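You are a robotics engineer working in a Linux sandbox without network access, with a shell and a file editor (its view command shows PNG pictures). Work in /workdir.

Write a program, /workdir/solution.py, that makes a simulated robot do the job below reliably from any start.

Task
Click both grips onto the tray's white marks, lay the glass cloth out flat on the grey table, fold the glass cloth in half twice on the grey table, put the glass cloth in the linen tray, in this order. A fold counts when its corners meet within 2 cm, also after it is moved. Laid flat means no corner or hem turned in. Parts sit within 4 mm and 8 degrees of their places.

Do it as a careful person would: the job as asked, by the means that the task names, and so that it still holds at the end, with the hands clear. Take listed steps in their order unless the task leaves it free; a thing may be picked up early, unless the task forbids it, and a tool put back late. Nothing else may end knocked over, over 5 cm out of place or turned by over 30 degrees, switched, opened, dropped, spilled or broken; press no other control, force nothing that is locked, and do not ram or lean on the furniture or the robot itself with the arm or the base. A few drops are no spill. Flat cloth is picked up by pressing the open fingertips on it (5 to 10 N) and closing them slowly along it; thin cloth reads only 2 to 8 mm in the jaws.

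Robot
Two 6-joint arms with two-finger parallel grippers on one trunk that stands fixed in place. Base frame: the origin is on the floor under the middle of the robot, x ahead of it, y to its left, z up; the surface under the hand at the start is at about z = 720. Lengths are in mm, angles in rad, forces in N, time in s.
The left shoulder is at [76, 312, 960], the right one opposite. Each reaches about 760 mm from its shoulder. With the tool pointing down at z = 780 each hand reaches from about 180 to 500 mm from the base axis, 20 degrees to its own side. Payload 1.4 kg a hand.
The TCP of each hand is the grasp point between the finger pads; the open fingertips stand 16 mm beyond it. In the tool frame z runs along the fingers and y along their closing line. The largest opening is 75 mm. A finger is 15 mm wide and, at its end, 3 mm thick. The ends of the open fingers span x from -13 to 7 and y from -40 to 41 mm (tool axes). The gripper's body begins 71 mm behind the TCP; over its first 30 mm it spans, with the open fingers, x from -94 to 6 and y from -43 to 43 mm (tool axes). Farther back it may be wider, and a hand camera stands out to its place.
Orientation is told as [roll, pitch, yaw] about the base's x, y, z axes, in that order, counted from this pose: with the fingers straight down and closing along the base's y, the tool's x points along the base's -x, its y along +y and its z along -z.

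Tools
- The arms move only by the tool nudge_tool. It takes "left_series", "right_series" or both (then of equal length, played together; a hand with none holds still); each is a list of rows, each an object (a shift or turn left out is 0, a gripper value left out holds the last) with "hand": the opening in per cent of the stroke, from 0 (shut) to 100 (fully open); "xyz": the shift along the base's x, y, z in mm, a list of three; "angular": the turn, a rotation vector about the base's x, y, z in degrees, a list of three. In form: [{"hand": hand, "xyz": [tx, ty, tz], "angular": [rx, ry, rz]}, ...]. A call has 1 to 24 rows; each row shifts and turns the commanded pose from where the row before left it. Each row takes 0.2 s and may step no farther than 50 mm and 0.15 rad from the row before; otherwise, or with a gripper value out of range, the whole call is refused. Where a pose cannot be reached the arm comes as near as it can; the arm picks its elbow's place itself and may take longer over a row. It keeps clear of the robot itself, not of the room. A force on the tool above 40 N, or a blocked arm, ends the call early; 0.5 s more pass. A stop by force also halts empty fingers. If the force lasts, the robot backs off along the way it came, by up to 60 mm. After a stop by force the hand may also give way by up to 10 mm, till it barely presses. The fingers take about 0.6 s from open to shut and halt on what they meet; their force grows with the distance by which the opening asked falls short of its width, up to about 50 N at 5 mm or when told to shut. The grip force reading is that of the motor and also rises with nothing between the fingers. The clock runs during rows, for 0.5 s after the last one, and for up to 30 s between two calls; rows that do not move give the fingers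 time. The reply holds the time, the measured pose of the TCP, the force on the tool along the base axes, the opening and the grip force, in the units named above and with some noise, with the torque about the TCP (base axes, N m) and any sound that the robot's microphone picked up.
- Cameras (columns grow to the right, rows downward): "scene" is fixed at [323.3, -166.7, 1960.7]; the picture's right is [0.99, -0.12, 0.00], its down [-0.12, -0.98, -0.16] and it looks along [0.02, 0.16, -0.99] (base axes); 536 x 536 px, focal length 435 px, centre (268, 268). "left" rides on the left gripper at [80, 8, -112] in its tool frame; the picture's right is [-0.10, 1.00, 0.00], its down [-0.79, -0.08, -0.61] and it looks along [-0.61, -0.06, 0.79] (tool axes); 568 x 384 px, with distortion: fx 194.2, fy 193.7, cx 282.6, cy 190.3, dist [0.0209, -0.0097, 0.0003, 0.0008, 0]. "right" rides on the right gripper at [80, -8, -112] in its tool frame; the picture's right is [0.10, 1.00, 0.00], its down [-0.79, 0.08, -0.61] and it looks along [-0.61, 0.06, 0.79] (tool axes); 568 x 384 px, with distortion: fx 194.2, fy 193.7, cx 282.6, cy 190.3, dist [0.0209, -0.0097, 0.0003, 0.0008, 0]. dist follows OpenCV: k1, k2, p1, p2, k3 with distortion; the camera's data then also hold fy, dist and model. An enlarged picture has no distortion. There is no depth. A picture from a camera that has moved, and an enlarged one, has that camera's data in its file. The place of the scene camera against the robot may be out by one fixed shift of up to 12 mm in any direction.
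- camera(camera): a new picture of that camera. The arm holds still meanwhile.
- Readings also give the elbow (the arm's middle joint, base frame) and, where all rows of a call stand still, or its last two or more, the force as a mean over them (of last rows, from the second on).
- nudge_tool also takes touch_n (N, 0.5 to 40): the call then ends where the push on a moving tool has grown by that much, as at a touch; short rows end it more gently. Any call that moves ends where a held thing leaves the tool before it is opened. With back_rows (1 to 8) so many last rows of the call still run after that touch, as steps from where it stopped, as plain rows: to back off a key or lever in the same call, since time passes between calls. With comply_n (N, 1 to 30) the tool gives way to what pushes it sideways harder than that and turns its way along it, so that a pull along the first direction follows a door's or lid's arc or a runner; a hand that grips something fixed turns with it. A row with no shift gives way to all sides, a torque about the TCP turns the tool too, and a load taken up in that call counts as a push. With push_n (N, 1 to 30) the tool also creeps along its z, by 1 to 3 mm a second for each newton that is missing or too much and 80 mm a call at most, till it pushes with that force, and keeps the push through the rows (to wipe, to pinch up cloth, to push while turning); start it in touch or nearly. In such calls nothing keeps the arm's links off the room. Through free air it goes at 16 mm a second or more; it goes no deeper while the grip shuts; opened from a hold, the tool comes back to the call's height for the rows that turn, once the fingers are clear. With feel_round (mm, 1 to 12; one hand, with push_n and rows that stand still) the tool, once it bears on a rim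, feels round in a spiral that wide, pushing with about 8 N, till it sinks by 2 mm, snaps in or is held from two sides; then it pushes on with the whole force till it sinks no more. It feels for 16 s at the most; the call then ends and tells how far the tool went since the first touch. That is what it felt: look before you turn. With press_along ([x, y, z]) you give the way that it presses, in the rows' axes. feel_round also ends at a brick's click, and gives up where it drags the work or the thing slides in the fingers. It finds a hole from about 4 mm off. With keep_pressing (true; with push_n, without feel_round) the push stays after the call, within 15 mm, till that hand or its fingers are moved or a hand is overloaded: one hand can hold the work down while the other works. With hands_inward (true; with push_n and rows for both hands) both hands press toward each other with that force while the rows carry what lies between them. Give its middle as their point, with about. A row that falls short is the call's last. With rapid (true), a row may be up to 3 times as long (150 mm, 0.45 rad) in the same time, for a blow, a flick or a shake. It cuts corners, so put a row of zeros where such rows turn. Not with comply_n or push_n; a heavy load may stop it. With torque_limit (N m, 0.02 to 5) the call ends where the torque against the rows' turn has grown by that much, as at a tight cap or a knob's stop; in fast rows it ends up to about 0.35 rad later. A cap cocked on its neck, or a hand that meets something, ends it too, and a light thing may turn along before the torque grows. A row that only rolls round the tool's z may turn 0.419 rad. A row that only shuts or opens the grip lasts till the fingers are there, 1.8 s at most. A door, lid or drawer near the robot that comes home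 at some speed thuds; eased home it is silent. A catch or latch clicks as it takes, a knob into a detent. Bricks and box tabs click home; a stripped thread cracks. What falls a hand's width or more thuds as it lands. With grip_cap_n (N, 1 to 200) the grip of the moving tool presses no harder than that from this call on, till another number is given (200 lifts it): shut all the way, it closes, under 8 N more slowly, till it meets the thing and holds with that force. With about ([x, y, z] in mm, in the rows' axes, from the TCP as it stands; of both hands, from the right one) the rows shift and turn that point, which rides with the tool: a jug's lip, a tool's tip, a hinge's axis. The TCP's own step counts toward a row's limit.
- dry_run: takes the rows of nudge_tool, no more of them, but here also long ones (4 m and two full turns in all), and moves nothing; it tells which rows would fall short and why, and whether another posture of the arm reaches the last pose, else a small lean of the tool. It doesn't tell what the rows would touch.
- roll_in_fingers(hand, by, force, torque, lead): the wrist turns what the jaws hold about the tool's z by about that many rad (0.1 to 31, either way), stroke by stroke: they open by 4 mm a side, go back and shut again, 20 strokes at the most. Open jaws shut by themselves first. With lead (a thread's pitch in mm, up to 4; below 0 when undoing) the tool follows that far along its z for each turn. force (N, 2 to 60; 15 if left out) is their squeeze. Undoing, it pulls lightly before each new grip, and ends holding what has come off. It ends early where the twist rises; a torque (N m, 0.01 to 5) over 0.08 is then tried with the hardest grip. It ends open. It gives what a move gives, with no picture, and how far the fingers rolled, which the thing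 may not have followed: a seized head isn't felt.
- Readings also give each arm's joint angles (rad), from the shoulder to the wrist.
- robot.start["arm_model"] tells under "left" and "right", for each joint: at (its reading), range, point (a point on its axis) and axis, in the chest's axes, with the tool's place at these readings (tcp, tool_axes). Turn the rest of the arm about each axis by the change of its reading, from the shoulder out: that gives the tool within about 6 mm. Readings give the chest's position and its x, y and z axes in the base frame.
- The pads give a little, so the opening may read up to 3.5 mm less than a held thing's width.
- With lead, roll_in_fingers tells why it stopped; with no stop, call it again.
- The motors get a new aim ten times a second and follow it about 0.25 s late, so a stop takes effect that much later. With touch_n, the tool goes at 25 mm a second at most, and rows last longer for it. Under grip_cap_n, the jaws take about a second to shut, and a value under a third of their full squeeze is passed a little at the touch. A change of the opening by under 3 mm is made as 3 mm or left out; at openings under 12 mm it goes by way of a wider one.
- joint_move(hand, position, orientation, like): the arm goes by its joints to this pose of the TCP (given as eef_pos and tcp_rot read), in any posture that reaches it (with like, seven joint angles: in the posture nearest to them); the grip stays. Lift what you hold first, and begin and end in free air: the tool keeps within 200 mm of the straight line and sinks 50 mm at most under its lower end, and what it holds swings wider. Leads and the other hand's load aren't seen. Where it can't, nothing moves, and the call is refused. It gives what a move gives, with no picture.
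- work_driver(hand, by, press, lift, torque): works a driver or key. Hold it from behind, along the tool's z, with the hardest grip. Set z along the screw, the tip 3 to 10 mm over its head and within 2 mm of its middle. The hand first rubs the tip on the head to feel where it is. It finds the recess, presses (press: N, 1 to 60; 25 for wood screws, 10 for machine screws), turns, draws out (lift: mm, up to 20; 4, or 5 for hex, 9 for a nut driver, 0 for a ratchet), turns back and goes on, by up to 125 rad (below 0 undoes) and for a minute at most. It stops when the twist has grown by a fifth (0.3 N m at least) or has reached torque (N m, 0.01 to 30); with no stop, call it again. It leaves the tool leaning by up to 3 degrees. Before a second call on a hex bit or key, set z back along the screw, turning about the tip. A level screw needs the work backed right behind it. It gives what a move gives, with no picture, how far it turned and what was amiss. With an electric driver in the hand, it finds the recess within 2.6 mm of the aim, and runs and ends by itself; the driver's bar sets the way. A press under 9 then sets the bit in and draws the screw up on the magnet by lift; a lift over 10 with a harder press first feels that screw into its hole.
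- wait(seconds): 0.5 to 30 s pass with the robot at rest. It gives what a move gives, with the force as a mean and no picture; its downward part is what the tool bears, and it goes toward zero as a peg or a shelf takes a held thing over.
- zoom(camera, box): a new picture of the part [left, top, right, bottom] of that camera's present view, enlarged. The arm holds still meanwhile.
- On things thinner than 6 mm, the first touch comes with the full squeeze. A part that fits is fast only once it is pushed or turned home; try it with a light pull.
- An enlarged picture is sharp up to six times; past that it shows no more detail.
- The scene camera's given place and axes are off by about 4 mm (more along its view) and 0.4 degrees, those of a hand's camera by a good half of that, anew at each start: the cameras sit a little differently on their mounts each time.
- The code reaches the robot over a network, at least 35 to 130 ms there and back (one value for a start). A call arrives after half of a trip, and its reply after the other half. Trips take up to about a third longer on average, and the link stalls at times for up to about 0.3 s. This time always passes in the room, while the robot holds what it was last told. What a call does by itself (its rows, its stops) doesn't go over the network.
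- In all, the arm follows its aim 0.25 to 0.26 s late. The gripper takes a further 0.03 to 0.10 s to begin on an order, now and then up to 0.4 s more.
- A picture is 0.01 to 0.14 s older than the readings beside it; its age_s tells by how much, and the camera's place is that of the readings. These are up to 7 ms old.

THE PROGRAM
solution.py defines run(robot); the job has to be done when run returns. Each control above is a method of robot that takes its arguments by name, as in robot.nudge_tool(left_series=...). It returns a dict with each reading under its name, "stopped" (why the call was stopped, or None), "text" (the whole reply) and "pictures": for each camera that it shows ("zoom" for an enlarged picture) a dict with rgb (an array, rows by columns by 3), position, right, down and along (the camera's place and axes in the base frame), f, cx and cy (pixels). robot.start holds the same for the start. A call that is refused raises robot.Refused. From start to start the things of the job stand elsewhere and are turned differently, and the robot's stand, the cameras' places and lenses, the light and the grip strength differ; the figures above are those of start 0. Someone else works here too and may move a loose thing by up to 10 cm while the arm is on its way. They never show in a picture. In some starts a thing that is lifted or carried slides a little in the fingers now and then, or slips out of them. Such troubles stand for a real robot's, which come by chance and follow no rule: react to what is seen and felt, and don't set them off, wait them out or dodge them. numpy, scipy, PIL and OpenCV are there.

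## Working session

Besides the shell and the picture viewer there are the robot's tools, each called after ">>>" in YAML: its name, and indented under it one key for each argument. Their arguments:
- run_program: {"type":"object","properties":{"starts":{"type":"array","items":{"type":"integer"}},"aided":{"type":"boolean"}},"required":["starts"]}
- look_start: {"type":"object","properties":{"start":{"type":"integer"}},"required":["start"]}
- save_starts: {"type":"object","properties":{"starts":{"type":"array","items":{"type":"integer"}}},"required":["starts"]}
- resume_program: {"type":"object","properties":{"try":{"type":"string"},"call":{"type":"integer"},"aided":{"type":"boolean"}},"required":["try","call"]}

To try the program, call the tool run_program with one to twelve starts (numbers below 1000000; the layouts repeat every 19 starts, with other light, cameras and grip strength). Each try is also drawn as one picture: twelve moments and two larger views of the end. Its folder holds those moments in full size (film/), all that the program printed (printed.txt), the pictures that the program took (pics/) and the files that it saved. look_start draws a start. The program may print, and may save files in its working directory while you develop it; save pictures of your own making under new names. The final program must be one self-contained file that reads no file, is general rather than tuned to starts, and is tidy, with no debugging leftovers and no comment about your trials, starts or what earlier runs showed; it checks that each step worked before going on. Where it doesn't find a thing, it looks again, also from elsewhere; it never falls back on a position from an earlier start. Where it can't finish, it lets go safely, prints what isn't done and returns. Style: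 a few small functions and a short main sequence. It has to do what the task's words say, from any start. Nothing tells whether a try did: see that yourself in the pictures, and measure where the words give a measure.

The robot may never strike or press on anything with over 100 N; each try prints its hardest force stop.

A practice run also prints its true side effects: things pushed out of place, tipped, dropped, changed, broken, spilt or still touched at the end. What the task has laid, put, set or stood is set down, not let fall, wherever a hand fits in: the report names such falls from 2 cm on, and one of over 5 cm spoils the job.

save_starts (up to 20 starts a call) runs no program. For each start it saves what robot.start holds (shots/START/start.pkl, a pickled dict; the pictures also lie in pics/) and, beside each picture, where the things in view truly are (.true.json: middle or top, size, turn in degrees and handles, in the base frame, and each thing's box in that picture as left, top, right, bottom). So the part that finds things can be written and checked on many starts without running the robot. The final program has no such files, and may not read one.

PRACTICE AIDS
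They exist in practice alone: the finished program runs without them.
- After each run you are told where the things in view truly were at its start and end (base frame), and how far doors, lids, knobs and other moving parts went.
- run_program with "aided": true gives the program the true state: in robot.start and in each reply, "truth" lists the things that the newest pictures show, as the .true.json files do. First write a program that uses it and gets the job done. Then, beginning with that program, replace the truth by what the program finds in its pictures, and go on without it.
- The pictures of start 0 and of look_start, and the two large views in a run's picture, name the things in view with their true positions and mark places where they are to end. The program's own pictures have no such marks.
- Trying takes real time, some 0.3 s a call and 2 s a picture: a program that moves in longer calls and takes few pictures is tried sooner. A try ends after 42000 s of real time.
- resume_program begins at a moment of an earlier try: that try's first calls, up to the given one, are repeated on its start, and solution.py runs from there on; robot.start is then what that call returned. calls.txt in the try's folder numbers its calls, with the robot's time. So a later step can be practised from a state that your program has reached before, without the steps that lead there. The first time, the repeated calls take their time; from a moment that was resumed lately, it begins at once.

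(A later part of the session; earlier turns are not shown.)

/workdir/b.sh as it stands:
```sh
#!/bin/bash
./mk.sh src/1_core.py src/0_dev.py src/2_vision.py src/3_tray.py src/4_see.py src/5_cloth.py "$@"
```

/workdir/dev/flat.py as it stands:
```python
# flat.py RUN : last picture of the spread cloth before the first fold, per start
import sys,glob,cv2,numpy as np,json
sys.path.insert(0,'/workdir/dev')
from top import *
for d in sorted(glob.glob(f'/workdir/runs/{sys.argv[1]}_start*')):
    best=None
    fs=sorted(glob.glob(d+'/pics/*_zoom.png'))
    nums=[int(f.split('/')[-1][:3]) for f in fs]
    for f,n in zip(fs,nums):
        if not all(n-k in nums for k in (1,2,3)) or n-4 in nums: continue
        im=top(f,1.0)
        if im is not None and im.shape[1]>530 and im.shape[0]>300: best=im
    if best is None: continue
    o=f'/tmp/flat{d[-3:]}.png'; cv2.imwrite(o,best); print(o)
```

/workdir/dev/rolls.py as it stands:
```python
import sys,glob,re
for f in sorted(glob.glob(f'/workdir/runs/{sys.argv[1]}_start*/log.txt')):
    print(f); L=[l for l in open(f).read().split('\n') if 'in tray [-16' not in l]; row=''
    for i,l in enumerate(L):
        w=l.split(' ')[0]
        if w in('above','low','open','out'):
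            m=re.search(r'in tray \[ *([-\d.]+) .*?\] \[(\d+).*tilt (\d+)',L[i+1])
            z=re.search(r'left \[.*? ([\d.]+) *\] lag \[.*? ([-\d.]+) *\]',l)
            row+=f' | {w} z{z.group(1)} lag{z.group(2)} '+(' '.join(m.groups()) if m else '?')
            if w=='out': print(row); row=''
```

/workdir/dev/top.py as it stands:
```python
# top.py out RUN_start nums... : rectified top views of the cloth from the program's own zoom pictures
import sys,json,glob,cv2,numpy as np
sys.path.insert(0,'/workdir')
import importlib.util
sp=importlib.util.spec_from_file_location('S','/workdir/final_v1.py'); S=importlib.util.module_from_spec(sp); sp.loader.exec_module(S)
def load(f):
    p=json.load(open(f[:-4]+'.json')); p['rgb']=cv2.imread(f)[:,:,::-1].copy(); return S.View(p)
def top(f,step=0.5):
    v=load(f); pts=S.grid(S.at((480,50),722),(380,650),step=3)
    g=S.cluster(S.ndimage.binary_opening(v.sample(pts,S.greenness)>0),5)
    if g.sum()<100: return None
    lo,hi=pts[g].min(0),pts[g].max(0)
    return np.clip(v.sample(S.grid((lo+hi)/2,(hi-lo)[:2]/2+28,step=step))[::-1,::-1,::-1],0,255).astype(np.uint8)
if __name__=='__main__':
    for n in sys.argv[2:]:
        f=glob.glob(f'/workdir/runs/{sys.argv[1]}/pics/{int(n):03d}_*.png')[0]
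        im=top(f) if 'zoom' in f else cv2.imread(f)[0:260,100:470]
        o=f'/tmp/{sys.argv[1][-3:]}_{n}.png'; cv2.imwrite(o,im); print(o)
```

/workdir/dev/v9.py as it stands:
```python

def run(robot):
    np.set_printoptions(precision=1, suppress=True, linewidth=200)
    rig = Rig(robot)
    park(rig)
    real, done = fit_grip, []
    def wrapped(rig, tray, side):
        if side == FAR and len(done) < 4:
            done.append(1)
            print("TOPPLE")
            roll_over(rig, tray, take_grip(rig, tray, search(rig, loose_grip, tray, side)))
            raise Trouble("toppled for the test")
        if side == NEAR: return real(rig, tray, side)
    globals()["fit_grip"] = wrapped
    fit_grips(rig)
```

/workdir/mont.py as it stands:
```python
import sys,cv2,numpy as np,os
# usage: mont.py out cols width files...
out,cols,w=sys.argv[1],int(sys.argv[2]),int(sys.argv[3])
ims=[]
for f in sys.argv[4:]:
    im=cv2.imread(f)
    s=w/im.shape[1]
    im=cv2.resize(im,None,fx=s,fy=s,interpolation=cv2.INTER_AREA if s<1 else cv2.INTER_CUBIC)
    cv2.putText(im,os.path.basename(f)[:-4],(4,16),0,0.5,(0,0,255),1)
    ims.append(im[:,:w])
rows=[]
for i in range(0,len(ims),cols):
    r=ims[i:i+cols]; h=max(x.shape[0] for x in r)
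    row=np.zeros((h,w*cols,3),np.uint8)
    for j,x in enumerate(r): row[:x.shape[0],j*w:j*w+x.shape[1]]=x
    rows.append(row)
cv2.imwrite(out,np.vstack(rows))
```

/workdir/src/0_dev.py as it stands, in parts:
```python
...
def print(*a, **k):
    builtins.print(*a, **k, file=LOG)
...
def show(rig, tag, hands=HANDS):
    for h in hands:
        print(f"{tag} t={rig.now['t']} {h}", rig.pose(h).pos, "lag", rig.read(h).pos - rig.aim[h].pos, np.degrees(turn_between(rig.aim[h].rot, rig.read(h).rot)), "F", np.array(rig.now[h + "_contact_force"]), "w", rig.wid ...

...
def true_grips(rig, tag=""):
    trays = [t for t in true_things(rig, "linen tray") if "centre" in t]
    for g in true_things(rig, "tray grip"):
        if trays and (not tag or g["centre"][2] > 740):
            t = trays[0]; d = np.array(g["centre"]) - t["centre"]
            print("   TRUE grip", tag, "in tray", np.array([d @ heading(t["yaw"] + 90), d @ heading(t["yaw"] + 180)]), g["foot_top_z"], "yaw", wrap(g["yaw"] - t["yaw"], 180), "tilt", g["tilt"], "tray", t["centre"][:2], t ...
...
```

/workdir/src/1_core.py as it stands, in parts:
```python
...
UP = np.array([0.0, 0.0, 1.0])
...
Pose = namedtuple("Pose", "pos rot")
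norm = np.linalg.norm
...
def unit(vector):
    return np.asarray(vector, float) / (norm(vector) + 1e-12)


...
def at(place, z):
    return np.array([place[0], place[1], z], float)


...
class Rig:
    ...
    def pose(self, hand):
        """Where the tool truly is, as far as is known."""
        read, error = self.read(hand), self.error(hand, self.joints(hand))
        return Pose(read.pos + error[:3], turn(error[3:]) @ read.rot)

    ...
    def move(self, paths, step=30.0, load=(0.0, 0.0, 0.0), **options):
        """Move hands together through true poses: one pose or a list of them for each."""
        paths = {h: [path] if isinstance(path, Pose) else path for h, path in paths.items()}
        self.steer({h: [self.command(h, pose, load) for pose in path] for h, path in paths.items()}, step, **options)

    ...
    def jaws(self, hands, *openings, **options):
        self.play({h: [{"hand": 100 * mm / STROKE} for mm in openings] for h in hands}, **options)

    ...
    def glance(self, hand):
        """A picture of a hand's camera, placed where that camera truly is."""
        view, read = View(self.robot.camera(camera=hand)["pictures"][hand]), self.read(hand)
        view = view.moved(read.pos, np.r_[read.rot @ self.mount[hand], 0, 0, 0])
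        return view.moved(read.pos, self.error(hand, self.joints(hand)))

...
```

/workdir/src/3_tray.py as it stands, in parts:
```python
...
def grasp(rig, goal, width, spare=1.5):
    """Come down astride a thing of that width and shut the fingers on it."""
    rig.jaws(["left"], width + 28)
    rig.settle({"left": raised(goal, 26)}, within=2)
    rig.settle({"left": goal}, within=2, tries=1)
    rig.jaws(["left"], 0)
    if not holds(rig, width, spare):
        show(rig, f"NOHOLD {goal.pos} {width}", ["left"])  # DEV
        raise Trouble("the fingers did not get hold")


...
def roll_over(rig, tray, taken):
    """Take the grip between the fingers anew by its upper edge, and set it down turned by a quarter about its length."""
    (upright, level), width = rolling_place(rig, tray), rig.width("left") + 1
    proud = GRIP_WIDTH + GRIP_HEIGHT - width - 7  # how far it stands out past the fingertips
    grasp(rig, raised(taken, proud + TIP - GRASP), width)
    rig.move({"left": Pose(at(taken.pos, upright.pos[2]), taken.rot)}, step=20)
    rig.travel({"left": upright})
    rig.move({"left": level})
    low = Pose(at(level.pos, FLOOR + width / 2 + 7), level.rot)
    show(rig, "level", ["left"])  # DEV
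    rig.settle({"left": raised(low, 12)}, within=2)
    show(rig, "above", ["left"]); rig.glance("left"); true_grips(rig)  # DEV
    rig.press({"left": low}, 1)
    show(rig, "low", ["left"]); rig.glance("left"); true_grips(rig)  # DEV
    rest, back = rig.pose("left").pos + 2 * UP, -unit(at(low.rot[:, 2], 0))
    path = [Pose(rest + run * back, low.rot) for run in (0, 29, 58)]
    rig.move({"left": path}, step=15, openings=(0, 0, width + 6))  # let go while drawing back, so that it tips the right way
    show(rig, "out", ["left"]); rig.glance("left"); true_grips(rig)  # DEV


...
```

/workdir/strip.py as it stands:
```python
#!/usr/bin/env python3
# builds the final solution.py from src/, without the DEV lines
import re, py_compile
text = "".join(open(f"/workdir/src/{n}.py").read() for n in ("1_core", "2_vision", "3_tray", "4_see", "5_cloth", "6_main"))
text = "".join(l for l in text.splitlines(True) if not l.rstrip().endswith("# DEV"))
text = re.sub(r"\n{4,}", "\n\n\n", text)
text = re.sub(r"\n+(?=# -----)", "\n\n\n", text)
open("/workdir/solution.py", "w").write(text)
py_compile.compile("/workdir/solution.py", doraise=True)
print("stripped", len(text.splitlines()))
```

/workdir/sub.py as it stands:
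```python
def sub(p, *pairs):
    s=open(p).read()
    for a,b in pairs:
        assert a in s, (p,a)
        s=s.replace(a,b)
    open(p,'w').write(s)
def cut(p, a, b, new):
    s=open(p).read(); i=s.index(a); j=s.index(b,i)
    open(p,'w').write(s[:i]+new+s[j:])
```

>>> run_program:
  starts: [202,206,204,211]
  aided: true

```text
start 202: the program ran to its end; ended at 194 s after 188 calls; force stops 0; side effects: none; picture: runs/230_start202/film.png
truly, at the start (base frame, mm): linen tray middle [499.0, 259.0, 740.0], turned -95.0 degrees; tray grip middle [451.0, 283.0, 736.0], turned -95.0 degrees; tray grip middle [547.0, 234.0, 736.0], turned -95.0 degrees; glass cloth middle [539.0, -268.0, 738.0], its own corners [[484.0, -154.0, 721.0], [626.0, -178.0, 721.0], [532.0, -300.0, 743.0], [375.0, -360.0, 722.0]], 30% lying open; grey table top [647.0, -61.0, 720.0], turned -90.0 degrees; linen tray top [499.0, 259.0, 725.0], turned -5.0 degrees
truly, at the end (base frame, mm): linen tray middle [389.0, 262.0, 740.0], turned -94.0 degrees; tray grip middle [227.0, 275.0, 759.0], turned -94.0 degrees; tray grip middle [480.0, 304.0, 732.0], turned 115.0 degrees; glass cloth middle [539.0, -268.0, 738.0], its own corners [[484.0, -154.0, 721.0], [626.0, -178.0, 721.0], [532.0, -300.0, 743.0], [375.0, -360.0, 722.0]], 30% lying open; grey table top [647.0, -61.0, 720.0], turned -90.0 degrees; linen tray top [389.0, 262.0, 725.0], turned -4.0 degrees

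start 206: the program ran to its end; ended at 205 s after 219 calls; force stops 0; side effects: none; picture: runs/230_start206/film.png
truly, at the start (base frame, mm): linen tray middle [400.0, 364.0, 740.0], turned -94.0 degrees; tray grip middle [352.0, 388.0, 736.0], turned -94.0 degrees; tray grip middle [448.0, 340.0, 736.0], turned -94.0 degrees; glass cloth middle [439.0, -168.0, 738.0], its own corners [[384.0, -54.0, 721.0], [526.0, -78.0, 721.0], [432.0, -200.0, 743.0], [275.0, -260.0, 722.0]], 30% lying open; grey table top [547.0, 39.0, 720.0], turned -90.0 degrees; linen tray top [400.0, 364.0, 725.0], turned -4.0 degrees
truly, at the end (base frame, mm): linen tray middle [389.0, 369.0, 740.0], turned -95.0 degrees; tray grip middle [227.0, 382.0, 759.0], turned -94.0 degrees; tray grip middle [471.0, 318.0, 732.0], turned -124.0 degrees; glass cloth middle [439.0, -168.0, 738.0], its own corners [[384.0, -54.0, 721.0], [526.0, -78.0, 721.0], [432.0, -200.0, 743.0], [275.0, -260.0, 722.0]], 30% lying open; grey table top [547.0, 39.0, 720.0], turned -90.0 degrees; linen tray top [389.0, 369.0, 725.0], turned -5.0 degrees

start 204: the program ran to its end; ended at 210 s after 193 calls; force stops 0; side effects: none; picture: runs/230_start204/film.png
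truly, at the start (base frame, mm): linen tray middle [449.0, 234.0, 740.0], turned -84.0 degrees; tray grip middle [398.0, 249.0, 736.0], turned -84.0 degrees; tray grip middle [501.0, 220.0, 736.0], turned -84.0 degrees; glass cloth middle [489.0, -268.0, 738.0], its own corners [[434.0, -154.0, 721.0], [576.0, -178.0, 721.0], [482.0, -300.0, 743.0], [325.0, -360.0, 722.0]], 30% lying open; grey table top [597.0, -61.0, 720.0], turned -90.0 degrees; linen tray top [449.0, 234.0, 725.0], turned 6.0 degrees
truly, at the end (base frame, mm): linen tray middle [392.0, 238.0, 740.0], turned -85.0 degrees; tray grip middle [230.0, 222.0, 759.0], turned -84.0 degrees; tray grip middle [469.0, 288.0, 732.0], turned -52.0 degrees; glass cloth middle [489.0, -268.0, 738.0], its own corners [[434.0, -154.0, 721.0], [576.0, -178.0, 721.0], [482.0, -300.0, 743.0], [325.0, -360.0, 722.0]], 30% lying open; grey table top [597.0, -61.0, 720.0], turned -90.0 degrees; linen tray top [392.0, 238.0, 725.0], turned 5.0 degrees

start 211: the program ran to its end; ended at 210 s after 208 calls; force stops 0; side effects: none; picture: runs/230_start211/film.png
truly, at the start (base frame, mm): linen tray middle [405.0, 291.0, 740.0], turned -80.0 degrees; tray grip middle [352.0, 303.0, 736.0], turned -80.0 degrees; tray grip middle [457.0, 280.0, 736.0], turned -80.0 degrees; glass cloth middle [439.0, -218.0, 738.0], its own corners [[384.0, -104.0, 721.0], [526.0, -128.0, 721.0], [432.0, -250.0, 743.0], [275.0, -310.0, 722.0]], 30% lying open; grey table top [547.0, -11.0, 720.0], turned -90.0 degrees; linen tray top [405.0, 291.0, 725.0], turned 10.0 degrees
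truly, at the end (base frame, mm): linen tray middle [402.0, 290.0, 740.0], turned -81.0 degrees; tray grip middle [241.0, 265.0, 759.0], turned -81.0 degrees; tray grip middle [477.0, 340.0, 732.0], turned -52.0 degrees; glass cloth middle [439.0, -218.0, 738.0], its own corners [[384.0, -104.0, 721.0], [526.0, -128.0, 721.0], [432.0, -250.0, 743.0], [275.0, -310.0, 722.0]], 30% lying open; grey table top [547.0, -11.0, 720.0], turned -90.0 degrees; linen tray top [402.0, 290.0, 725.0], turned 9.0 degrees
```

```bash
cd /workdir && python3 dev/rolls.py 230; grep -h "NOHOLD\|Looking" runs/230*/log.txt | grep -v test | cut -c1-170
```

```text
/workdir/runs/230_start202/log.txt
 | above z751.8 lag-0.2 103.3 734 69 | low z741.4 lag6.9 103.3 725 69 | out z742.4 lag-1.9 81.9 725 90
 | above z754.6 lag-0.9 97.5 735 159 | low z743.9 lag5.9 96.5 725 159 | out z746.2 lag-0.1 86.9 725 90
 | above z753.7 lag-5.7 100.5 733 159 | low z744.5 lag2.6 100.5 725 159 | out z747.2 lag-3.7 91.8 725 90
 | above z754.2 lag-2.6 98.5 735 159 | low z743.6 lag4.3 96.5 725 159 | out z746.2 lag-1.1 87.8 725 90
/workdir/runs/230_start204/log.txt
 | above z750.8 lag-0.4 102.5 732 66 | low z743.1 lag8.5 103.5 725 67 | out z744.6 lag-0.5 82.4 725 90
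 | above z755.5 lag0.7 99.1 737 159 | low z743.6 lag5.4 99. 725 159 | out z746.1 lag0.8 89.3 725 90
 | above z754.1 lag1.7 98. 736 160 | low z742.3 lag6.6 98. 725 160 | out z745.6 lag4.1 79.1 725 180
 | above z752.6 lag3.7 103.2 734 111 | low z741.8 lag9.6 101.2 725 110 | out z742.5 lag1. 81.1 725 90
/workdir/runs/230_start206/log.txt
 | above z751.7 lag1.7 99. 733 69 | low z742.8 lag9.1 99.1 725 70 | out z744.3 lag0.6 75. 725 90
 | above z755.3 lag1.1 95.9 736 159 | low z744. lag6.1 97. 725 159 | out z747.5 lag2.2 90.9 725 90
 | above z754.5 lag-2.2 97.8 735 159 | low z743.9 lag3.6 97.9 725 160 | out z747.8 lag0.1 90.7 725 90
 | above z754.6 lag-0.3 96.8 735 160 | low z744. lag5.4 97.8 725 160 | out z747.7 lag1.7 86.1 725 90
/workdir/runs/230_start211/log.txt
 | above z750. lag-1.1 100.7 731 71 | low z742.8 lag8.4 100.7 725 72 | out z744.3 lag-0.5 80.5 725 90
 | above z755.4 lag0.9 99.9 736 160 | low z744. lag6.2 98.1 725 160 | out z747.6 lag2.1 87.9 725 90
 | above z754.7 lag-2.2 100.4 734 159 | low z744.4 lag4.2 98.2 725 159 | out z747.6 lag-0.8 78.1 725 180
 | above z750.4 lag-1.8 104.2 730 111 | low z743.4 lag7.8 104.3 725 111 | out z745.2 lag-1.1 81.9 725 90
```

```bash
cd /workdir && python3 - <<'EOF'
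from sub import *
p='/workdir/src/3_tray.py'
cut(p,'    rest, back = rig.pose("left").pos','    show(rig, "out"','''    rig.jaws(["left"], 0, 0, 0, grip_cap_n=3)  # else the pads flick it over as they spring back
    show(rig, "open", ["left"]); rig.glance("left"); true_grips(rig)  # DEV
    rest, back = rig.pose("left").pos + UP, -unit(at(low.rot[:, 2], 0))
    rig.move({"left": [Pose(rest + run * back, low.rot) for run in (19, 48)]}, step=10, openings=(0, width + 6))
''')
sub(p,('rig.jaws(["left"], width + 28)','rig.jaws(["left"], width + 28, grip_cap_n=200)'))
EOF
./b.sh dev/v9.py
```

```text
built
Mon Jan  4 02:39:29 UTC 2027
```

>>> run_program:
  starts: [202,206,204,211]
  aided: true

```text
start 202: the program ran to its end; ended at 201 s after 200 calls; force stops 0; side effects: none; picture: runs/231_start202/film.png
truly, at the start (base frame, mm): linen tray middle [499.0, 259.0, 740.0], turned -95.0 degrees; tray grip middle [451.0, 283.0, 736.0], turned -95.0 degrees; tray grip middle [547.0, 234.0, 736.0], turned -95.0 degrees; glass cloth middle [539.0, -268.0, 738.0], its own corners [[484.0, -154.0, 721.0], [626.0, -178.0, 721.0], [532.0, -300.0, 743.0], [375.0, -360.0, 722.0]], 30% lying open; grey table top [647.0, -61.0, 720.0], turned -90.0 degrees; linen tray top [499.0, 259.0, 725.0], turned -5.0 degrees
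truly, at the end (base frame, mm): linen tray middle [392.0, 260.0, 740.0], turned -93.0 degrees; tray grip middle [229.0, 269.0, 759.0], turned -93.0 degrees; tray grip middle [490.0, 306.0, 732.0], turned 117.0 degrees; glass cloth middle [539.0, -268.0, 738.0], its own corners [[484.0, -154.0, 721.0], [626.0, -178.0, 721.0], [532.0, -300.0, 743.0], [375.0, -360.0, 722.0]], 30% lying open; grey table top [647.0, -61.0, 720.0], turned -90.0 degrees; linen tray top [392.0, 260.0, 725.0], turned -3.0 degrees

start 206: the program ran to its end; ended at 205 s after 221 calls; force stops 0; side effects: none; picture: runs/231_start206/film.png
truly, at the start (base frame, mm): linen tray middle [400.0, 364.0, 740.0], turned -94.0 degrees; tray grip middle [352.0, 388.0, 736.0], turned -94.0 degrees; tray grip middle [448.0, 340.0, 736.0], turned -94.0 degrees; glass cloth middle [439.0, -168.0, 738.0], its own corners [[384.0, -54.0, 721.0], [526.0, -78.0, 721.0], [432.0, -200.0, 743.0], [275.0, -260.0, 722.0]], 30% lying open; grey table top [547.0, 39.0, 720.0], turned -90.0 degrees; linen tray top [400.0, 364.0, 725.0], turned -4.0 degrees
truly, at the end (base frame, mm): linen tray middle [389.0, 369.0, 740.0], turned -95.0 degrees; tray grip middle [227.0, 384.0, 759.0], turned -94.0 degrees; tray grip middle [484.0, 308.0, 732.0], turned -126.0 degrees; glass cloth middle [439.0, -168.0, 738.0], its own corners [[384.0, -54.0, 721.0], [526.0, -78.0, 721.0], [432.0, -200.0, 743.0], [275.0, -260.0, 722.0]], 30% lying open; grey table top [547.0, 39.0, 720.0], turned -90.0 degrees; linen tray top [389.0, 369.0, 725.0], turned -5.0 degrees

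start 204: the program ran to its end; ended at 217 s after 202 calls; force stops 0; side effects: none; picture: runs/231_start204/film.png
truly, at the start (base frame, mm): linen tray middle [449.0, 234.0, 740.0], turned -84.0 degrees; tray grip middle [398.0, 249.0, 736.0], turned -84.0 degrees; tray grip middle [501.0, 220.0, 736.0], turned -84.0 degrees; glass cloth middle [489.0, -268.0, 738.0], its own corners [[434.0, -154.0, 721.0], [576.0, -178.0, 721.0], [482.0, -300.0, 743.0], [325.0, -360.0, 722.0]], 30% lying open; grey table top [597.0, -61.0, 720.0], turned -90.0 degrees; linen tray top [449.0, 234.0, 725.0], turned 6.0 degrees
truly, at the end (base frame, mm): linen tray middle [390.0, 237.0, 740.0], turned -85.0 degrees; tray grip middle [227.0, 222.0, 759.0], turned -85.0 degrees; tray grip middle [474.0, 289.0, 732.0], turned -55.0 degrees; glass cloth middle [489.0, -268.0, 738.0], its own corners [[434.0, -154.0, 721.0], [576.0, -178.0, 721.0], [482.0, -300.0, 743.0], [325.0, -360.0, 722.0]], 30% lying open; grey table top [597.0, -61.0, 720.0], turned -90.0 degrees; linen tray top [390.0, 237.0, 725.0], turned 5.0 degrees

start 211: the program ran to its end; ended at 194 s after 194 calls; force stops 0; side effects: none; picture: runs/231_start211/film.png
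truly, at the start (base frame, mm): linen tray middle [405.0, 291.0, 740.0], turned -80.0 degrees; tray grip middle [352.0, 303.0, 736.0], turned -80.0 degrees; tray grip middle [457.0, 280.0, 736.0], turned -80.0 degrees; glass cloth middle [439.0, -218.0, 738.0], its own corners [[384.0, -104.0, 721.0], [526.0, -128.0, 721.0], [432.0, -250.0, 743.0], [275.0, -310.0, 722.0]], 30% lying open; grey table top [547.0, -11.0, 720.0], turned -90.0 degrees; linen tray top [405.0, 291.0, 725.0], turned 10.0 degrees
truly, at the end (base frame, mm): linen tray middle [408.0, 293.0, 740.0], turned -79.0 degrees; tray grip middle [248.0, 262.0, 759.0], turned -80.0 degrees; tray grip middle [497.0, 362.0, 732.0], turned -49.0 degrees; glass cloth middle [439.0, -218.0, 738.0], its own corners [[384.0, -104.0, 721.0], [526.0, -128.0, 721.0], [432.0, -250.0, 743.0], [275.0, -310.0, 722.0]], 30% lying open; grey table top [547.0, -11.0, 720.0], turned -90.0 degrees; linen tray top [408.0, 293.0, 725.0], turned 11.0 degrees
```

```bash
cd /workdir && python3 dev/rolls.py 231; grep -h "NOHOLD\|Looking" runs/231*/log.txt | grep -v test | cut -c1-170; grep -h ^open runs/231*202/log.txt
```

```text
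/workdir/runs/231_start202/log.txt
 | above z750.4 lag-0.7 101.1 733 70 | low z741.7 lag7.9 102.2 725 71 | open z741.4 lag7.6 103.2 725 71 | out z742.2 lag-0.1 85.7 725 90
 | above z754.3 lag-0.7 98.3 735 159 | low z743.9 lag6.3 98.3 725 159 | open z743.7 lag6.1 98.3 725 159 | out z746.1 lag1.4 98.3 725 90
 | above z755. lag-2.1 99.3 735 159 | low z743.8 lag4.1 98.2 725 159 | open z744. lag4.3 98.2 725 159 | out z746.5 lag-0.7 100.1 725 90
 | above z754.4 lag-2.8 98.4 735 159 | low z743.2 lag3.4 97.4 725 159 | open z743.6 lag3.8 98.4 725 159 | out z746.1 lag-0.6 95.5 725 90
/workdir/runs/231_start204/log.txt
 | above z751.2 lag0.1 102.3 733 68 | low z741.9 lag7.3 104.3 725 69 | open z741.6 lag7. 104.3 725 69 | out z742.5 lag-0. 91.6 725 90
 | above z755.1 lag-0.2 99.1 737 159 | low z743.1 lag4.4 99.1 725 159 | open z743.1 lag4.4 99. 725 159 | out z745.9 lag1.5 103. 725 90
 | above z754.7 lag1.7 101.2 736 159 | low z742.8 lag6.4 100.2 725 159 | open z742.8 lag6.4 100.2 725 160 | out z745.1 lag3.4 87.2 725 180
 | above z749.7 lag-1.4 103.2 732 112 | low z741.6 lag7. 104.2 725 111 | open z741.2 lag6.7 104.2 725 111 | out z742.3 lag0.1 88.2 725 90
/workdir/runs/231_start206/log.txt
 | above z752. lag0.9 101.4 732 69 | low z743.2 lag8.5 99.3 725 70 | open z743.1 lag8.4 99.3 725 70 | out z744.3 lag0.2 84.4 725 90
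 | above z755.8 lag0.6 97.1 737 159 | low z744. lag5.1 96.1 725 159 | open z744.4 lag5.5 97.1 725 159 | out z747.3 lag1.8 101.1 725 90
 | above z755.4 lag0.2 96.9 736 159 | low z743.9 lag5.1 97. 725 159 | open z744.1 lag5.3 97. 725 159 | out z747.5 lag2.2 94.8 725 90
 | above z755. lag-0.8 98.7 736 159 | low z743.5 lag3.9 97.9 725 160 | open z743.7 lag4.1 98.9 726 160 | out z746.8 lag1.3 100. 725 90
/workdir/runs/231_start211/log.txt
 | above z750.7 lag-0.5 100.5 731 69 | low z743.7 lag9.2 101.3 725 70 | open z743.7 lag9.2 101.3 725 70 | out z744.6 lag0. 91.3 725 90
 | above z755.6 lag-0.2 102.9 735 159 | low z744.7 lag5.6 100.7 725 159 | open z744.8 lag5.7 100.7 725 159 | out z747. lag0.5 103.9 725 90
 | above z755.4 lag0.6 100.7 736 159 | low z744.3 lag6.2 99.5 725 159 | open z744. lag5.9 99.5 725 159 | out z747. lag2.2 100.5 725 90
Looking again: the grip is no longer there.
open t=83.4 left [484.9 301.5 741.4] lag [2.  0.2 7.6] [-0.1 -2.1  0.8] F [-2.   0.2  2.2] w 13.8
open t=118.6 left [484.4 301.8 743.7] lag [1.7 0.5 6.1] [ 0.1 -1.5  0.9] F [-2.   0.3  3.8] w 21.7
open t=153.6 left [484.5 302.  744. ] lag [-0.1  0.8  4.3] [-0.2 -1.   0.5] F [-1.4  0.2  2.5] w 21.7
open t=188.5 left [485.  301.2 743.6] lag [0.6 0.4 3.8] [-0.1 -1.2  0.6] F [ 0.  -0.7  1.8] w 21.7
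```

```bash
cd /workdir && ls runs/231_start204/pics | grep left | grep png | tail -24 | tr '\n' ' '; python3 - <<'EOF'
import cv2,glob,numpy as np
fs=sorted(glob.glob('/workdir/runs/231_start204/pics/*left.png'))[-18:]
ims=[]
for k in (1,2,3,13,14,15):
    im=cv2.imread(fs[k])[120:300,190:380]
    im=(255*(im/255.)**0.55).astype(np.uint8)
    ims.append(cv2.resize(im,None,fx=2.8,fy=2.8,interpolation=cv2.INTER_CUBIC))
cv2.imwrite('/workdir/m.png',np.vstack([np.hstack(ims[:3]),np.hstack(ims[3:])]))
EOF
```

```text
068_left.png 071_left.png 090_left.png 092_left.png 094_left.png 097_left.png 109_left.png 111_left.png 131_left.png 133_left.png 135_left.png 138_left.png 149_left.png 151_left.png 172_left.png 174_left.png 176_left.png 178_left.png 190_left.png 192_left.png 213_left.png 215_left.png 217_left.png 219_left.png 
```

View /workdir/m.png

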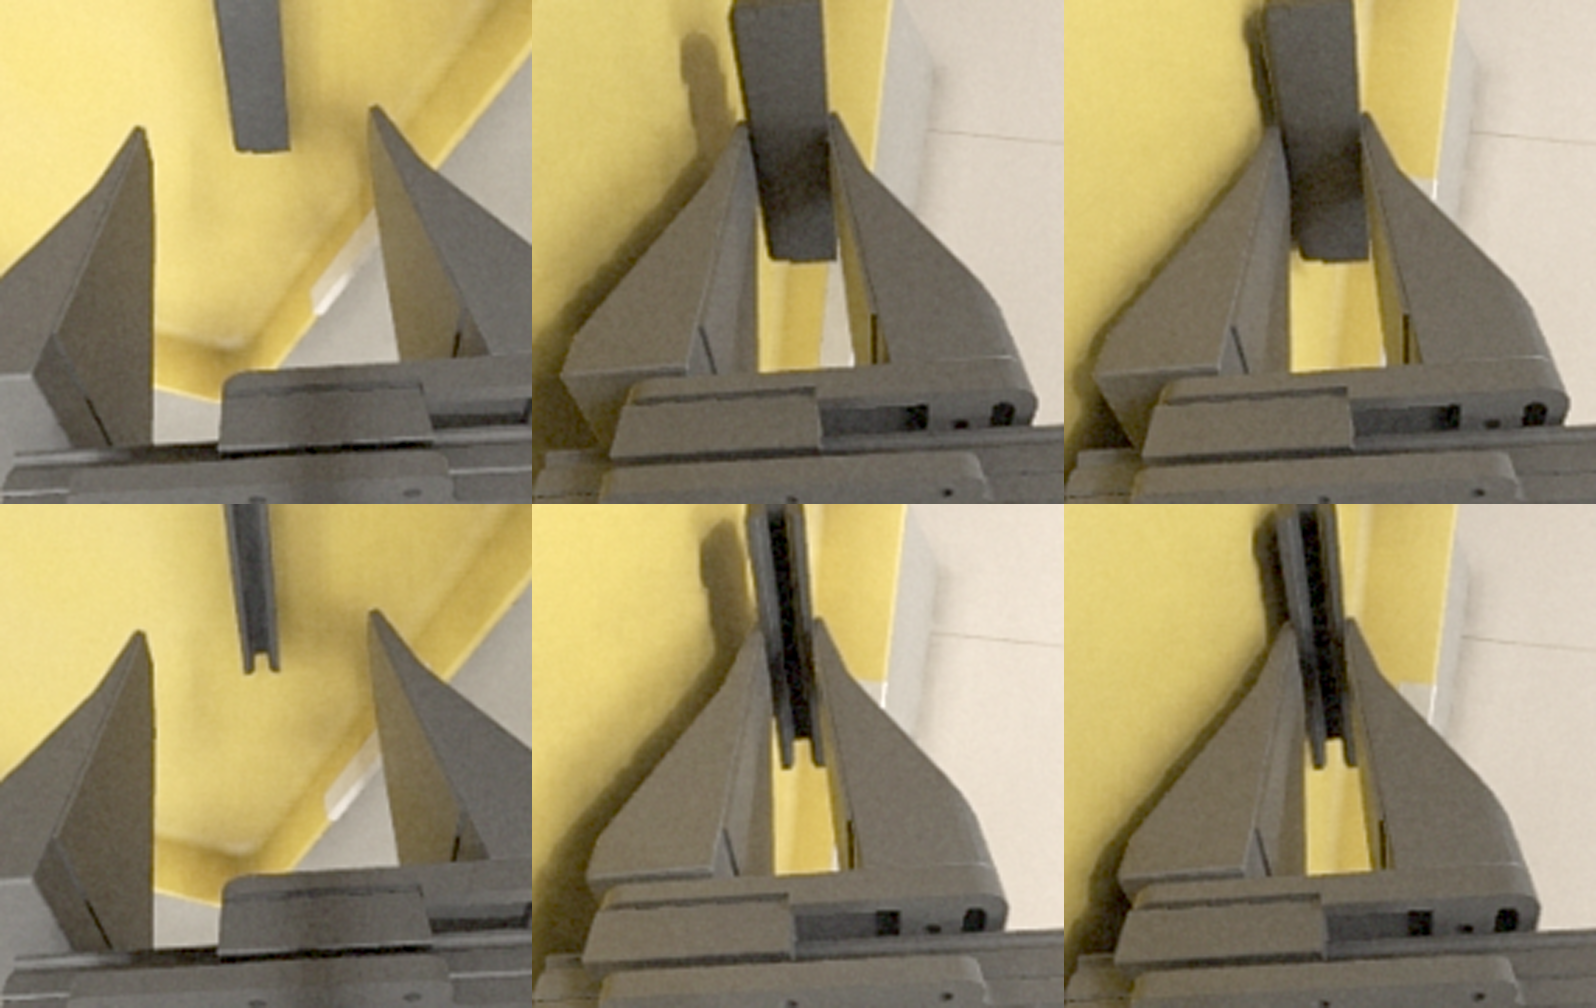

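```bash
cd /workdir && cp -r src src_roll && cp src_old21/* src/ && ./strip.py && python3 dev/unused.py; grep -n "DEV\|truth" solution.py; cp solution.py final_v5.py
```

```text
stripped 1500
local outline {'view'}
undefined set()
long []
```

>>> run_program:
  starts: [560,561,562,563,564,565,566,567,568,569,570,571]

```text
start 560: the program ran to its end; ended at 567 s after 459 calls; force stops 0; side effects: none; picture: runs/232_start560/film.png
truly, at the start (base frame, mm): linen tray middle [505.0, 218.0, 740.0], turned -92.0 degrees; tray grip middle [456.0, 240.0, 736.0], turned -92.0 degrees; tray grip middle [555.0, 196.0, 736.0], turned -92.0 degrees; glass cloth middle [539.0, -318.0, 738.0], its own corners [[484.0, -204.0, 721.0], [626.0, -228.0, 721.0], [532.0, -350.0, 743.0], [375.0, -410.0, 722.0]], 30% lying open; grey table top [647.0, -111.0, 720.0], turned -90.0 degrees; linen tray top [505.0, 218.0, 725.0], turned -2.0 degrees
truly, at the end (base frame, mm): linen tray middle [500.0, 218.0, 740.0], turned -93.0 degrees; tray grip middle [337.0, 226.0, 759.0], turned -93.0 degrees; tray grip middle [663.0, 210.0, 759.0], turned -93.0 degrees; glass cloth middle [512.0, 214.0, 728.0], its own corners [[636.0, 285.0, 727.0], [637.0, 278.0, 726.0], [635.0, 284.0, 736.0], [639.0, 283.0, 728.0]], 26% lying open; grey table top [647.0, -111.0, 720.0], turned -90.0 degrees; linen tray top [500.0, 218.0, 725.0], turned -3.0 degrees

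start 561: the program ran to its end; ended at 506 s after 439 calls; force stops 0; side effects: none; picture: runs/232_start561/film.png
truly, at the start (base frame, mm): linen tray middle [401.0, 353.0, 740.0], turned -92.0 degrees; tray grip middle [352.0, 375.0, 736.0], turned -92.0 degrees; tray grip middle [450.0, 331.0, 736.0], turned -92.0 degrees; glass cloth middle [439.0, -168.0, 738.0], its own corners [[384.0, -54.0, 721.0], [526.0, -78.0, 721.0], [432.0, -200.0, 743.0], [275.0, -260.0, 722.0]], 30% lying open; grey table top [547.0, 39.0, 720.0], turned -90.0 degrees; linen tray top [401.0, 353.0, 725.0], turned -2.0 degrees
truly, at the end (base frame, mm): linen tray middle [408.0, 362.0, 740.0], turned -91.0 degrees; tray grip middle [245.0, 364.0, 759.0], turned -91.0 degrees; tray grip middle [571.0, 359.0, 759.0], turned -90.0 degrees; glass cloth middle [435.0, 361.0, 728.0], its own corners [[557.0, 437.0, 727.0], [558.0, 432.0, 726.0], [553.0, 438.0, 731.0], [556.0, 439.0, 728.0]], 26% lying open; grey table top [547.0, 39.0, 720.0], turned -90.0 degrees; linen tray top [408.0, 362.0, 725.0], turned -1.0 degrees

start 562: the program ran to its end; ended at 649 s after 550 calls; force stops 0; side effects: none; picture: runs/232_start562/film.png
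truly, at the start (base frame, mm): linen tray middle [392.0, 298.0, 740.0], turned -86.0 degrees; tray grip middle [341.0, 314.0, 736.0], turned -86.0 degrees; tray grip middle [443.0, 281.0, 736.0], turned -86.0 degrees; glass cloth middle [439.0, -218.0, 738.0], its own corners [[384.0, -104.0, 721.0], [526.0, -128.0, 721.0], [432.0, -250.0, 743.0], [275.0, -310.0, 722.0]], 30% lying open; grey table top [547.0, -11.0, 720.0], turned -90.0 degrees; linen tray top [392.0, 298.0, 725.0], turned 4.0 degrees
truly, at the end (base frame, mm): linen tray middle [397.0, 304.0, 740.0], turned -85.0 degrees; tray grip middle [235.0, 290.0, 759.0], turned -85.0 degrees; tray grip middle [560.0, 319.0, 759.0], turned -85.0 degrees; glass cloth middle [400.0, 300.0, 728.0], its own corners [[514.0, 390.0, 727.0], [513.0, 381.0, 726.0], [511.0, 387.0, 736.0], [515.0, 389.0, 729.0]], 26% lying open; grey table top [547.0, -11.0, 720.0], turned -90.0 degrees; linen tray top [397.0, 304.0, 725.0], turned 5.0 degrees
Looking again: the grip did not snap on.

start 563: the program ran to its end; ended at 520 s after 470 calls; force stops 0; side effects: none; picture: runs/232_start563/film.png
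truly, at the start (base frame, mm): linen tray middle [499.0, 259.0, 740.0], turned -95.0 degrees; tray grip middle [451.0, 283.0, 736.0], turned -95.0 degrees; tray grip middle [547.0, 234.0, 736.0], turned -95.0 degrees; glass cloth middle [539.0, -268.0, 738.0], its own corners [[484.0, -154.0, 721.0], [626.0, -178.0, 721.0], [532.0, -300.0, 743.0], [375.0, -360.0, 722.0]], 30% lying open; grey table top [647.0, -61.0, 720.0], turned -90.0 degrees; linen tray top [499.0, 259.0, 725.0], turned -5.0 degrees
truly, at the end (base frame, mm): linen tray middle [496.0, 263.0, 740.0], turned -95.0 degrees; tray grip middle [334.0, 277.0, 759.0], turned -95.0 degrees; tray grip middle [659.0, 249.0, 759.0], turned -95.0 degrees; glass cloth middle [507.0, 258.0, 728.0], its own corners [[631.0, 329.0, 727.0], [632.0, 323.0, 726.0], [630.0, 325.0, 730.0], [633.0, 326.0, 728.0]], 27% lying open; grey table top [647.0, -61.0, 720.0], turned -90.0 degrees; linen tray top [496.0, 263.0, 725.0], turned -5.0 degrees

start 564: the program ran to its end; ended at 559 s after 458 calls; force stops 0; side effects: none; picture: runs/232_start564/film.png
truly, at the start (base frame, mm): linen tray middle [394.0, 358.0, 740.0], turned -94.0 degrees; tray grip middle [346.0, 382.0, 736.0], turned -94.0 degrees; tray grip middle [443.0, 335.0, 736.0], turned -94.0 degrees; glass cloth middle [439.0, -168.0, 738.0], its own corners [[384.0, -54.0, 721.0], [526.0, -78.0, 721.0], [432.0, -200.0, 743.0], [275.0, -260.0, 722.0]], 30% lying open; grey table top [547.0, 39.0, 720.0], turned -90.0 degrees; linen tray top [394.0, 358.0, 725.0], turned -4.0 degrees
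truly, at the end (base frame, mm): linen tray middle [392.0, 361.0, 740.0], turned -95.0 degrees; tray grip middle [230.0, 375.0, 759.0], turned -94.0 degrees; tray grip middle [555.0, 347.0, 759.0], turned -95.0 degrees; glass cloth middle [410.0, 359.0, 728.0], its own corners [[537.0, 431.0, 727.0], [537.0, 420.0, 726.0], [537.0, 424.0, 730.0], [538.0, 427.0, 728.0]], 26% lying open; grey table top [547.0, 39.0, 720.0], turned -90.0 degrees; linen tray top [392.0, 361.0, 725.0], turned -5.0 degrees

start 565: the program ran to its end; ended at 538 s after 476 calls; force stops 0; side effects: none; picture: runs/232_start565/film.png
truly, at the start (base frame, mm): linen tray middle [449.0, 234.0, 740.0], turned -84.0 degrees; tray grip middle [398.0, 249.0, 736.0], turned -84.0 degrees; tray grip middle [501.0, 220.0, 736.0], turned -84.0 degrees; glass cloth middle [489.0, -268.0, 738.0], its own corners [[434.0, -154.0, 721.0], [576.0, -178.0, 721.0], [482.0, -300.0, 743.0], [325.0, -360.0, 722.0]], 30% lying open; grey table top [597.0, -61.0, 720.0], turned -90.0 degrees; linen tray top [449.0, 234.0, 725.0], turned 6.0 degrees
truly, at the end (base frame, mm): linen tray middle [451.0, 238.0, 740.0], turned -84.0 degrees; tray grip middle [289.0, 221.0, 759.0], turned -84.0 degrees; tray grip middle [613.0, 256.0, 759.0], turned -84.0 degrees; glass cloth middle [458.0, 243.0, 728.0], its own corners [[560.0, 342.0, 727.0], [562.0, 335.0, 726.0], [562.0, 336.0, 731.0], [563.0, 338.0, 728.0]], 26% lying open; grey table top [597.0, -61.0, 720.0], turned -90.0 degrees; linen tray top [451.0, 238.0, 725.0], turned 6.0 degrees

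start 566: the program ran to its end; ended at 583 s after 497 calls; force stops 0; side effects: none; picture: runs/232_start566/film.png
truly, at the start (base frame, mm): linen tray middle [442.0, 255.0, 740.0], turned -89.0 degrees; tray grip middle [392.0, 273.0, 736.0], turned -89.0 degrees; tray grip middle [493.0, 236.0, 736.0], turned -89.0 degrees; glass cloth middle [489.0, -268.0, 738.0], its own corners [[434.0, -154.0, 721.0], [576.0, -178.0, 721.0], [482.0, -300.0, 743.0], [325.0, -360.0, 722.0]], 30% lying open; grey table top [597.0, -61.0, 720.0], turned -90.0 degrees; linen tray top [442.0, 255.0, 725.0], turned 1.0 degrees
truly, at the end (base frame, mm): linen tray middle [450.0, 259.0, 740.0], turned -89.0 degrees; tray grip middle [287.0, 255.0, 759.0], turned -89.0 degrees; tray grip middle [613.0, 262.0, 759.0], turned -89.0 degrees; glass cloth middle [454.0, 249.0, 728.0], its own corners [[572.0, 333.0, 727.0], [570.0, 328.0, 726.0], [570.0, 329.0, 731.0], [573.0, 330.0, 729.0]], 27% lying open; grey table top [597.0, -61.0, 720.0], turned -90.0 degrees; linen tray top [450.0, 259.0, 725.0], turned 1.0 degrees

start 567: the program ran to its end; ended at 529 s after 470 calls; force stops 0; side effects: none; picture: runs/232_start567/film.png
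truly, at the start (base frame, mm): linen tray middle [400.0, 364.0, 740.0], turned -94.0 degrees; tray grip middle [352.0, 388.0, 736.0], turned -94.0 degrees; tray grip middle [448.0, 340.0, 736.0], turned -94.0 degrees; glass cloth middle [439.0, -168.0, 738.0], its own corners [[384.0, -54.0, 721.0], [526.0, -78.0, 721.0], [432.0, -200.0, 743.0], [275.0, -260.0, 722.0]], 30% lying open; grey table top [547.0, 39.0, 720.0], turned -90.0 degrees; linen tray top [400.0, 364.0, 725.0], turned -4.0 degrees
truly, at the end (base frame, mm): linen tray middle [401.0, 372.0, 740.0], turned -93.0 degrees; tray grip middle [238.0, 380.0, 759.0], turned -92.0 degrees; tray grip middle [564.0, 365.0, 759.0], turned -92.0 degrees; glass cloth middle [415.0, 366.0, 728.0], its own corners [[537.0, 446.0, 727.0], [535.0, 438.0, 726.0], [537.0, 439.0, 731.0], [538.0, 443.0, 728.0]], 26% lying open; grey table top [547.0, 39.0, 720.0], turned -90.0 degrees; linen tray top [401.0, 372.0, 725.0], turned -3.0 degrees

start 568: the program ran to its end; ended at 529 s after 476 calls; force stops 0; side effects: none; picture: runs/232_start568/film.png
truly, at the start (base frame, mm): linen tray middle [397.0, 372.0, 740.0], turned -91.0 degrees; tray grip middle [348.0, 393.0, 736.0], turned -91.0 degrees; tray grip middle [447.0, 351.0, 736.0], turned -91.0 degrees; glass cloth middle [439.0, -168.0, 738.0], its own corners [[384.0, -54.0, 721.0], [526.0, -78.0, 721.0], [432.0, -200.0, 743.0], [275.0, -260.0, 722.0]], 30% lying open; grey table top [547.0, 39.0, 720.0], turned -90.0 degrees; linen tray top [397.0, 372.0, 725.0], turned -1.0 degrees
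truly, at the end (base frame, mm): linen tray middle [411.0, 382.0, 740.0], turned -88.0 degrees; tray grip middle [248.0, 376.0, 759.0], turned -88.0 degrees; tray grip middle [574.0, 389.0, 759.0], turned -88.0 degrees; glass cloth middle [434.0, 384.0, 728.0], its own corners [[555.0, 462.0, 727.0], [556.0, 452.0, 726.0], [558.0, 449.0, 735.0], [560.0, 451.0, 729.0]], 26% lying open; grey table top [547.0, 39.0, 720.0], turned -90.0 degrees; linen tray top [411.0, 382.0, 725.0], turned 2.0 degrees

start 569: the program ran to its end; ended at 568 s after 455 calls; force stops 0; side effects: none; picture: runs/232_start569/film.png
truly, at the start (base frame, mm): linen tray middle [442.0, 273.0, 740.0], turned -90.0 degrees; tray grip middle [392.0, 293.0, 736.0], turned -90.0 degrees; tray grip middle [492.0, 253.0, 736.0], turned -90.0 degrees; glass cloth middle [489.0, -268.0, 738.0], its own corners [[434.0, -154.0, 721.0], [576.0, -178.0, 721.0], [482.0, -300.0, 743.0], [325.0, -360.0, 722.0]], 30% lying open; grey table top [597.0, -61.0, 720.0], turned -90.0 degrees; linen tray top [442.0, 273.0, 725.0], turned 0.0 degrees
truly, at the end (base frame, mm): linen tray middle [447.0, 281.0, 740.0], turned -89.0 degrees; tray grip middle [284.0, 277.0, 759.0], turned -89.0 degrees; tray grip middle [610.0, 285.0, 759.0], turned -89.0 degrees; glass cloth middle [458.0, 279.0, 728.0], its own corners [[574.0, 366.0, 728.0], [575.0, 359.0, 726.0], [574.0, 358.0, 731.0], [578.0, 360.0, 729.0]], 26% lying open; grey table top [597.0, -61.0, 720.0], turned -90.0 degrees; linen tray top [447.0, 281.0, 725.0], turned 1.0 degrees

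start 570: the program ran to its end; ended at 493 s after 445 calls; force stops 0; side effects: none; picture: runs/232_start570/film.png
truly, at the start (base frame, mm): linen tray middle [442.0, 261.0, 740.0], turned -90.0 degrees; tray grip middle [393.0, 281.0, 736.0], turned -90.0 degrees; tray grip middle [492.0, 241.0, 736.0], turned -90.0 degrees; glass cloth middle [489.0, -268.0, 738.0], its own corners [[434.0, -154.0, 721.0], [576.0, -178.0, 721.0], [482.0, -300.0, 743.0], [325.0, -360.0, 722.0]], 30% lying open; grey table top [597.0, -61.0, 720.0], turned -90.0 degrees; linen tray top [442.0, 261.0, 725.0], turned 0.0 degrees
truly, at the end (base frame, mm): linen tray middle [444.0, 264.0, 740.0], turned -89.0 degrees; tray grip middle [281.0, 262.0, 759.0], turned -90.0 degrees; tray grip middle [607.0, 266.0, 759.0], turned -89.0 degrees; glass cloth middle [446.0, 259.0, 728.0], its own corners [[556.0, 354.0, 727.0], [555.0, 345.0, 726.0], [559.0, 342.0, 738.0], [562.0, 345.0, 729.0]], 27% lying open; grey table top [597.0, -61.0, 720.0], turned -90.0 degrees; linen tray top [444.0, 264.0, 725.0], turned 1.0 degrees

start 571: the program ran to its end; ended at 473 s after 433 calls; force stops 0; side effects: none; picture: runs/232_start571/film.png
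truly, at the start (base frame, mm): linen tray middle [440.0, 248.0, 740.0], turned -91.0 degrees; tray grip middle [391.0, 270.0, 736.0], turned -91.0 degrees; tray grip middle [490.0, 227.0, 736.0], turned -91.0 degrees; glass cloth middle [489.0, -268.0, 738.0], its own corners [[434.0, -154.0, 721.0], [576.0, -178.0, 721.0], [482.0, -300.0, 743.0], [325.0, -360.0, 722.0]], 30% lying open; grey table top [597.0, -61.0, 720.0], turned -90.0 degrees; linen tray top [440.0, 248.0, 725.0], turned -1.0 degrees
truly, at the end (base frame, mm): linen tray middle [449.0, 255.0, 740.0], turned -90.0 degrees; tray grip middle [286.0, 256.0, 759.0], turned -90.0 degrees; tray grip middle [612.0, 255.0, 759.0], turned -90.0 degrees; glass cloth middle [460.0, 249.0, 728.0], its own corners [[580.0, 331.0, 727.0], [578.0, 322.0, 726.0], [578.0, 328.0, 730.0], [581.0, 329.0, 728.0]], 27% lying open; grey table top [597.0, -61.0, 720.0], turned -90.0 degrees; linen tray top [449.0, 255.0, 725.0], turned 0.0 degrees
```

```bash
cd /workdir && ls runs/232_start570 && python3 - <<'EOF'
import numpy as np, itertools
C={560:[[636,285,727],[637,278,726],[635,284,736],[639,283,728]],561:[[557,437,727],[558,432,726],[553,438,731],[556,439,728]],562:[[514,390,727],[513,381,726],[511,387,736],[515,389,729]],563:[[631,329,727],[632,323,726],[630,325,730],[633,326,728]],564:[[537,431,727],[537,420,726],[537,424,730],[538,427,728]],565:[[560,342,727],[562,335,726],[562,336,731],[563,338,728]],566:[[572,333,727],[570,328,726],[570,329,731],[573,330,729]],567:[[537,446,727],[535,438,726],[537,439,731],[538,443,728]],568:[[555,462,727],[556,452,726],[558,449,735],[560,451,729]],569:[[574,366,728],[575,359,726],[574,358,731],[578,360,729]],570:[[556,354,727],[555,345,726],[559,342,738],[562,345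,729]],571:[[580,331,727],[578,322,726],[578,328,730],[581,329,728]]}
print({k:round(max(np.linalg.norm(np.subtract(a,b)) for a,b in itertools.combinations(c,2)),1).item() for k,c in C.items()})
EOF
python3 mont.py m.png 4 420 $(python3 dev/flat.py 232); python3 mont.py m1.png 4 420 $(for d in runs/232_start*; do ls $d/pics/*zoom.png | tail -1; done)
```

```text
calls.txt
film
film.png
pics
printed.txt
solution.py
{560: 11.8, 561: 9.3, 562: 11.8, 563: 6.2, 564: 11.0, 565: 7.5, 566: 6.0, 567: 8.3, 568: 15.6, 569: 8.5, 570: 16.6, 571: 9.3}
```

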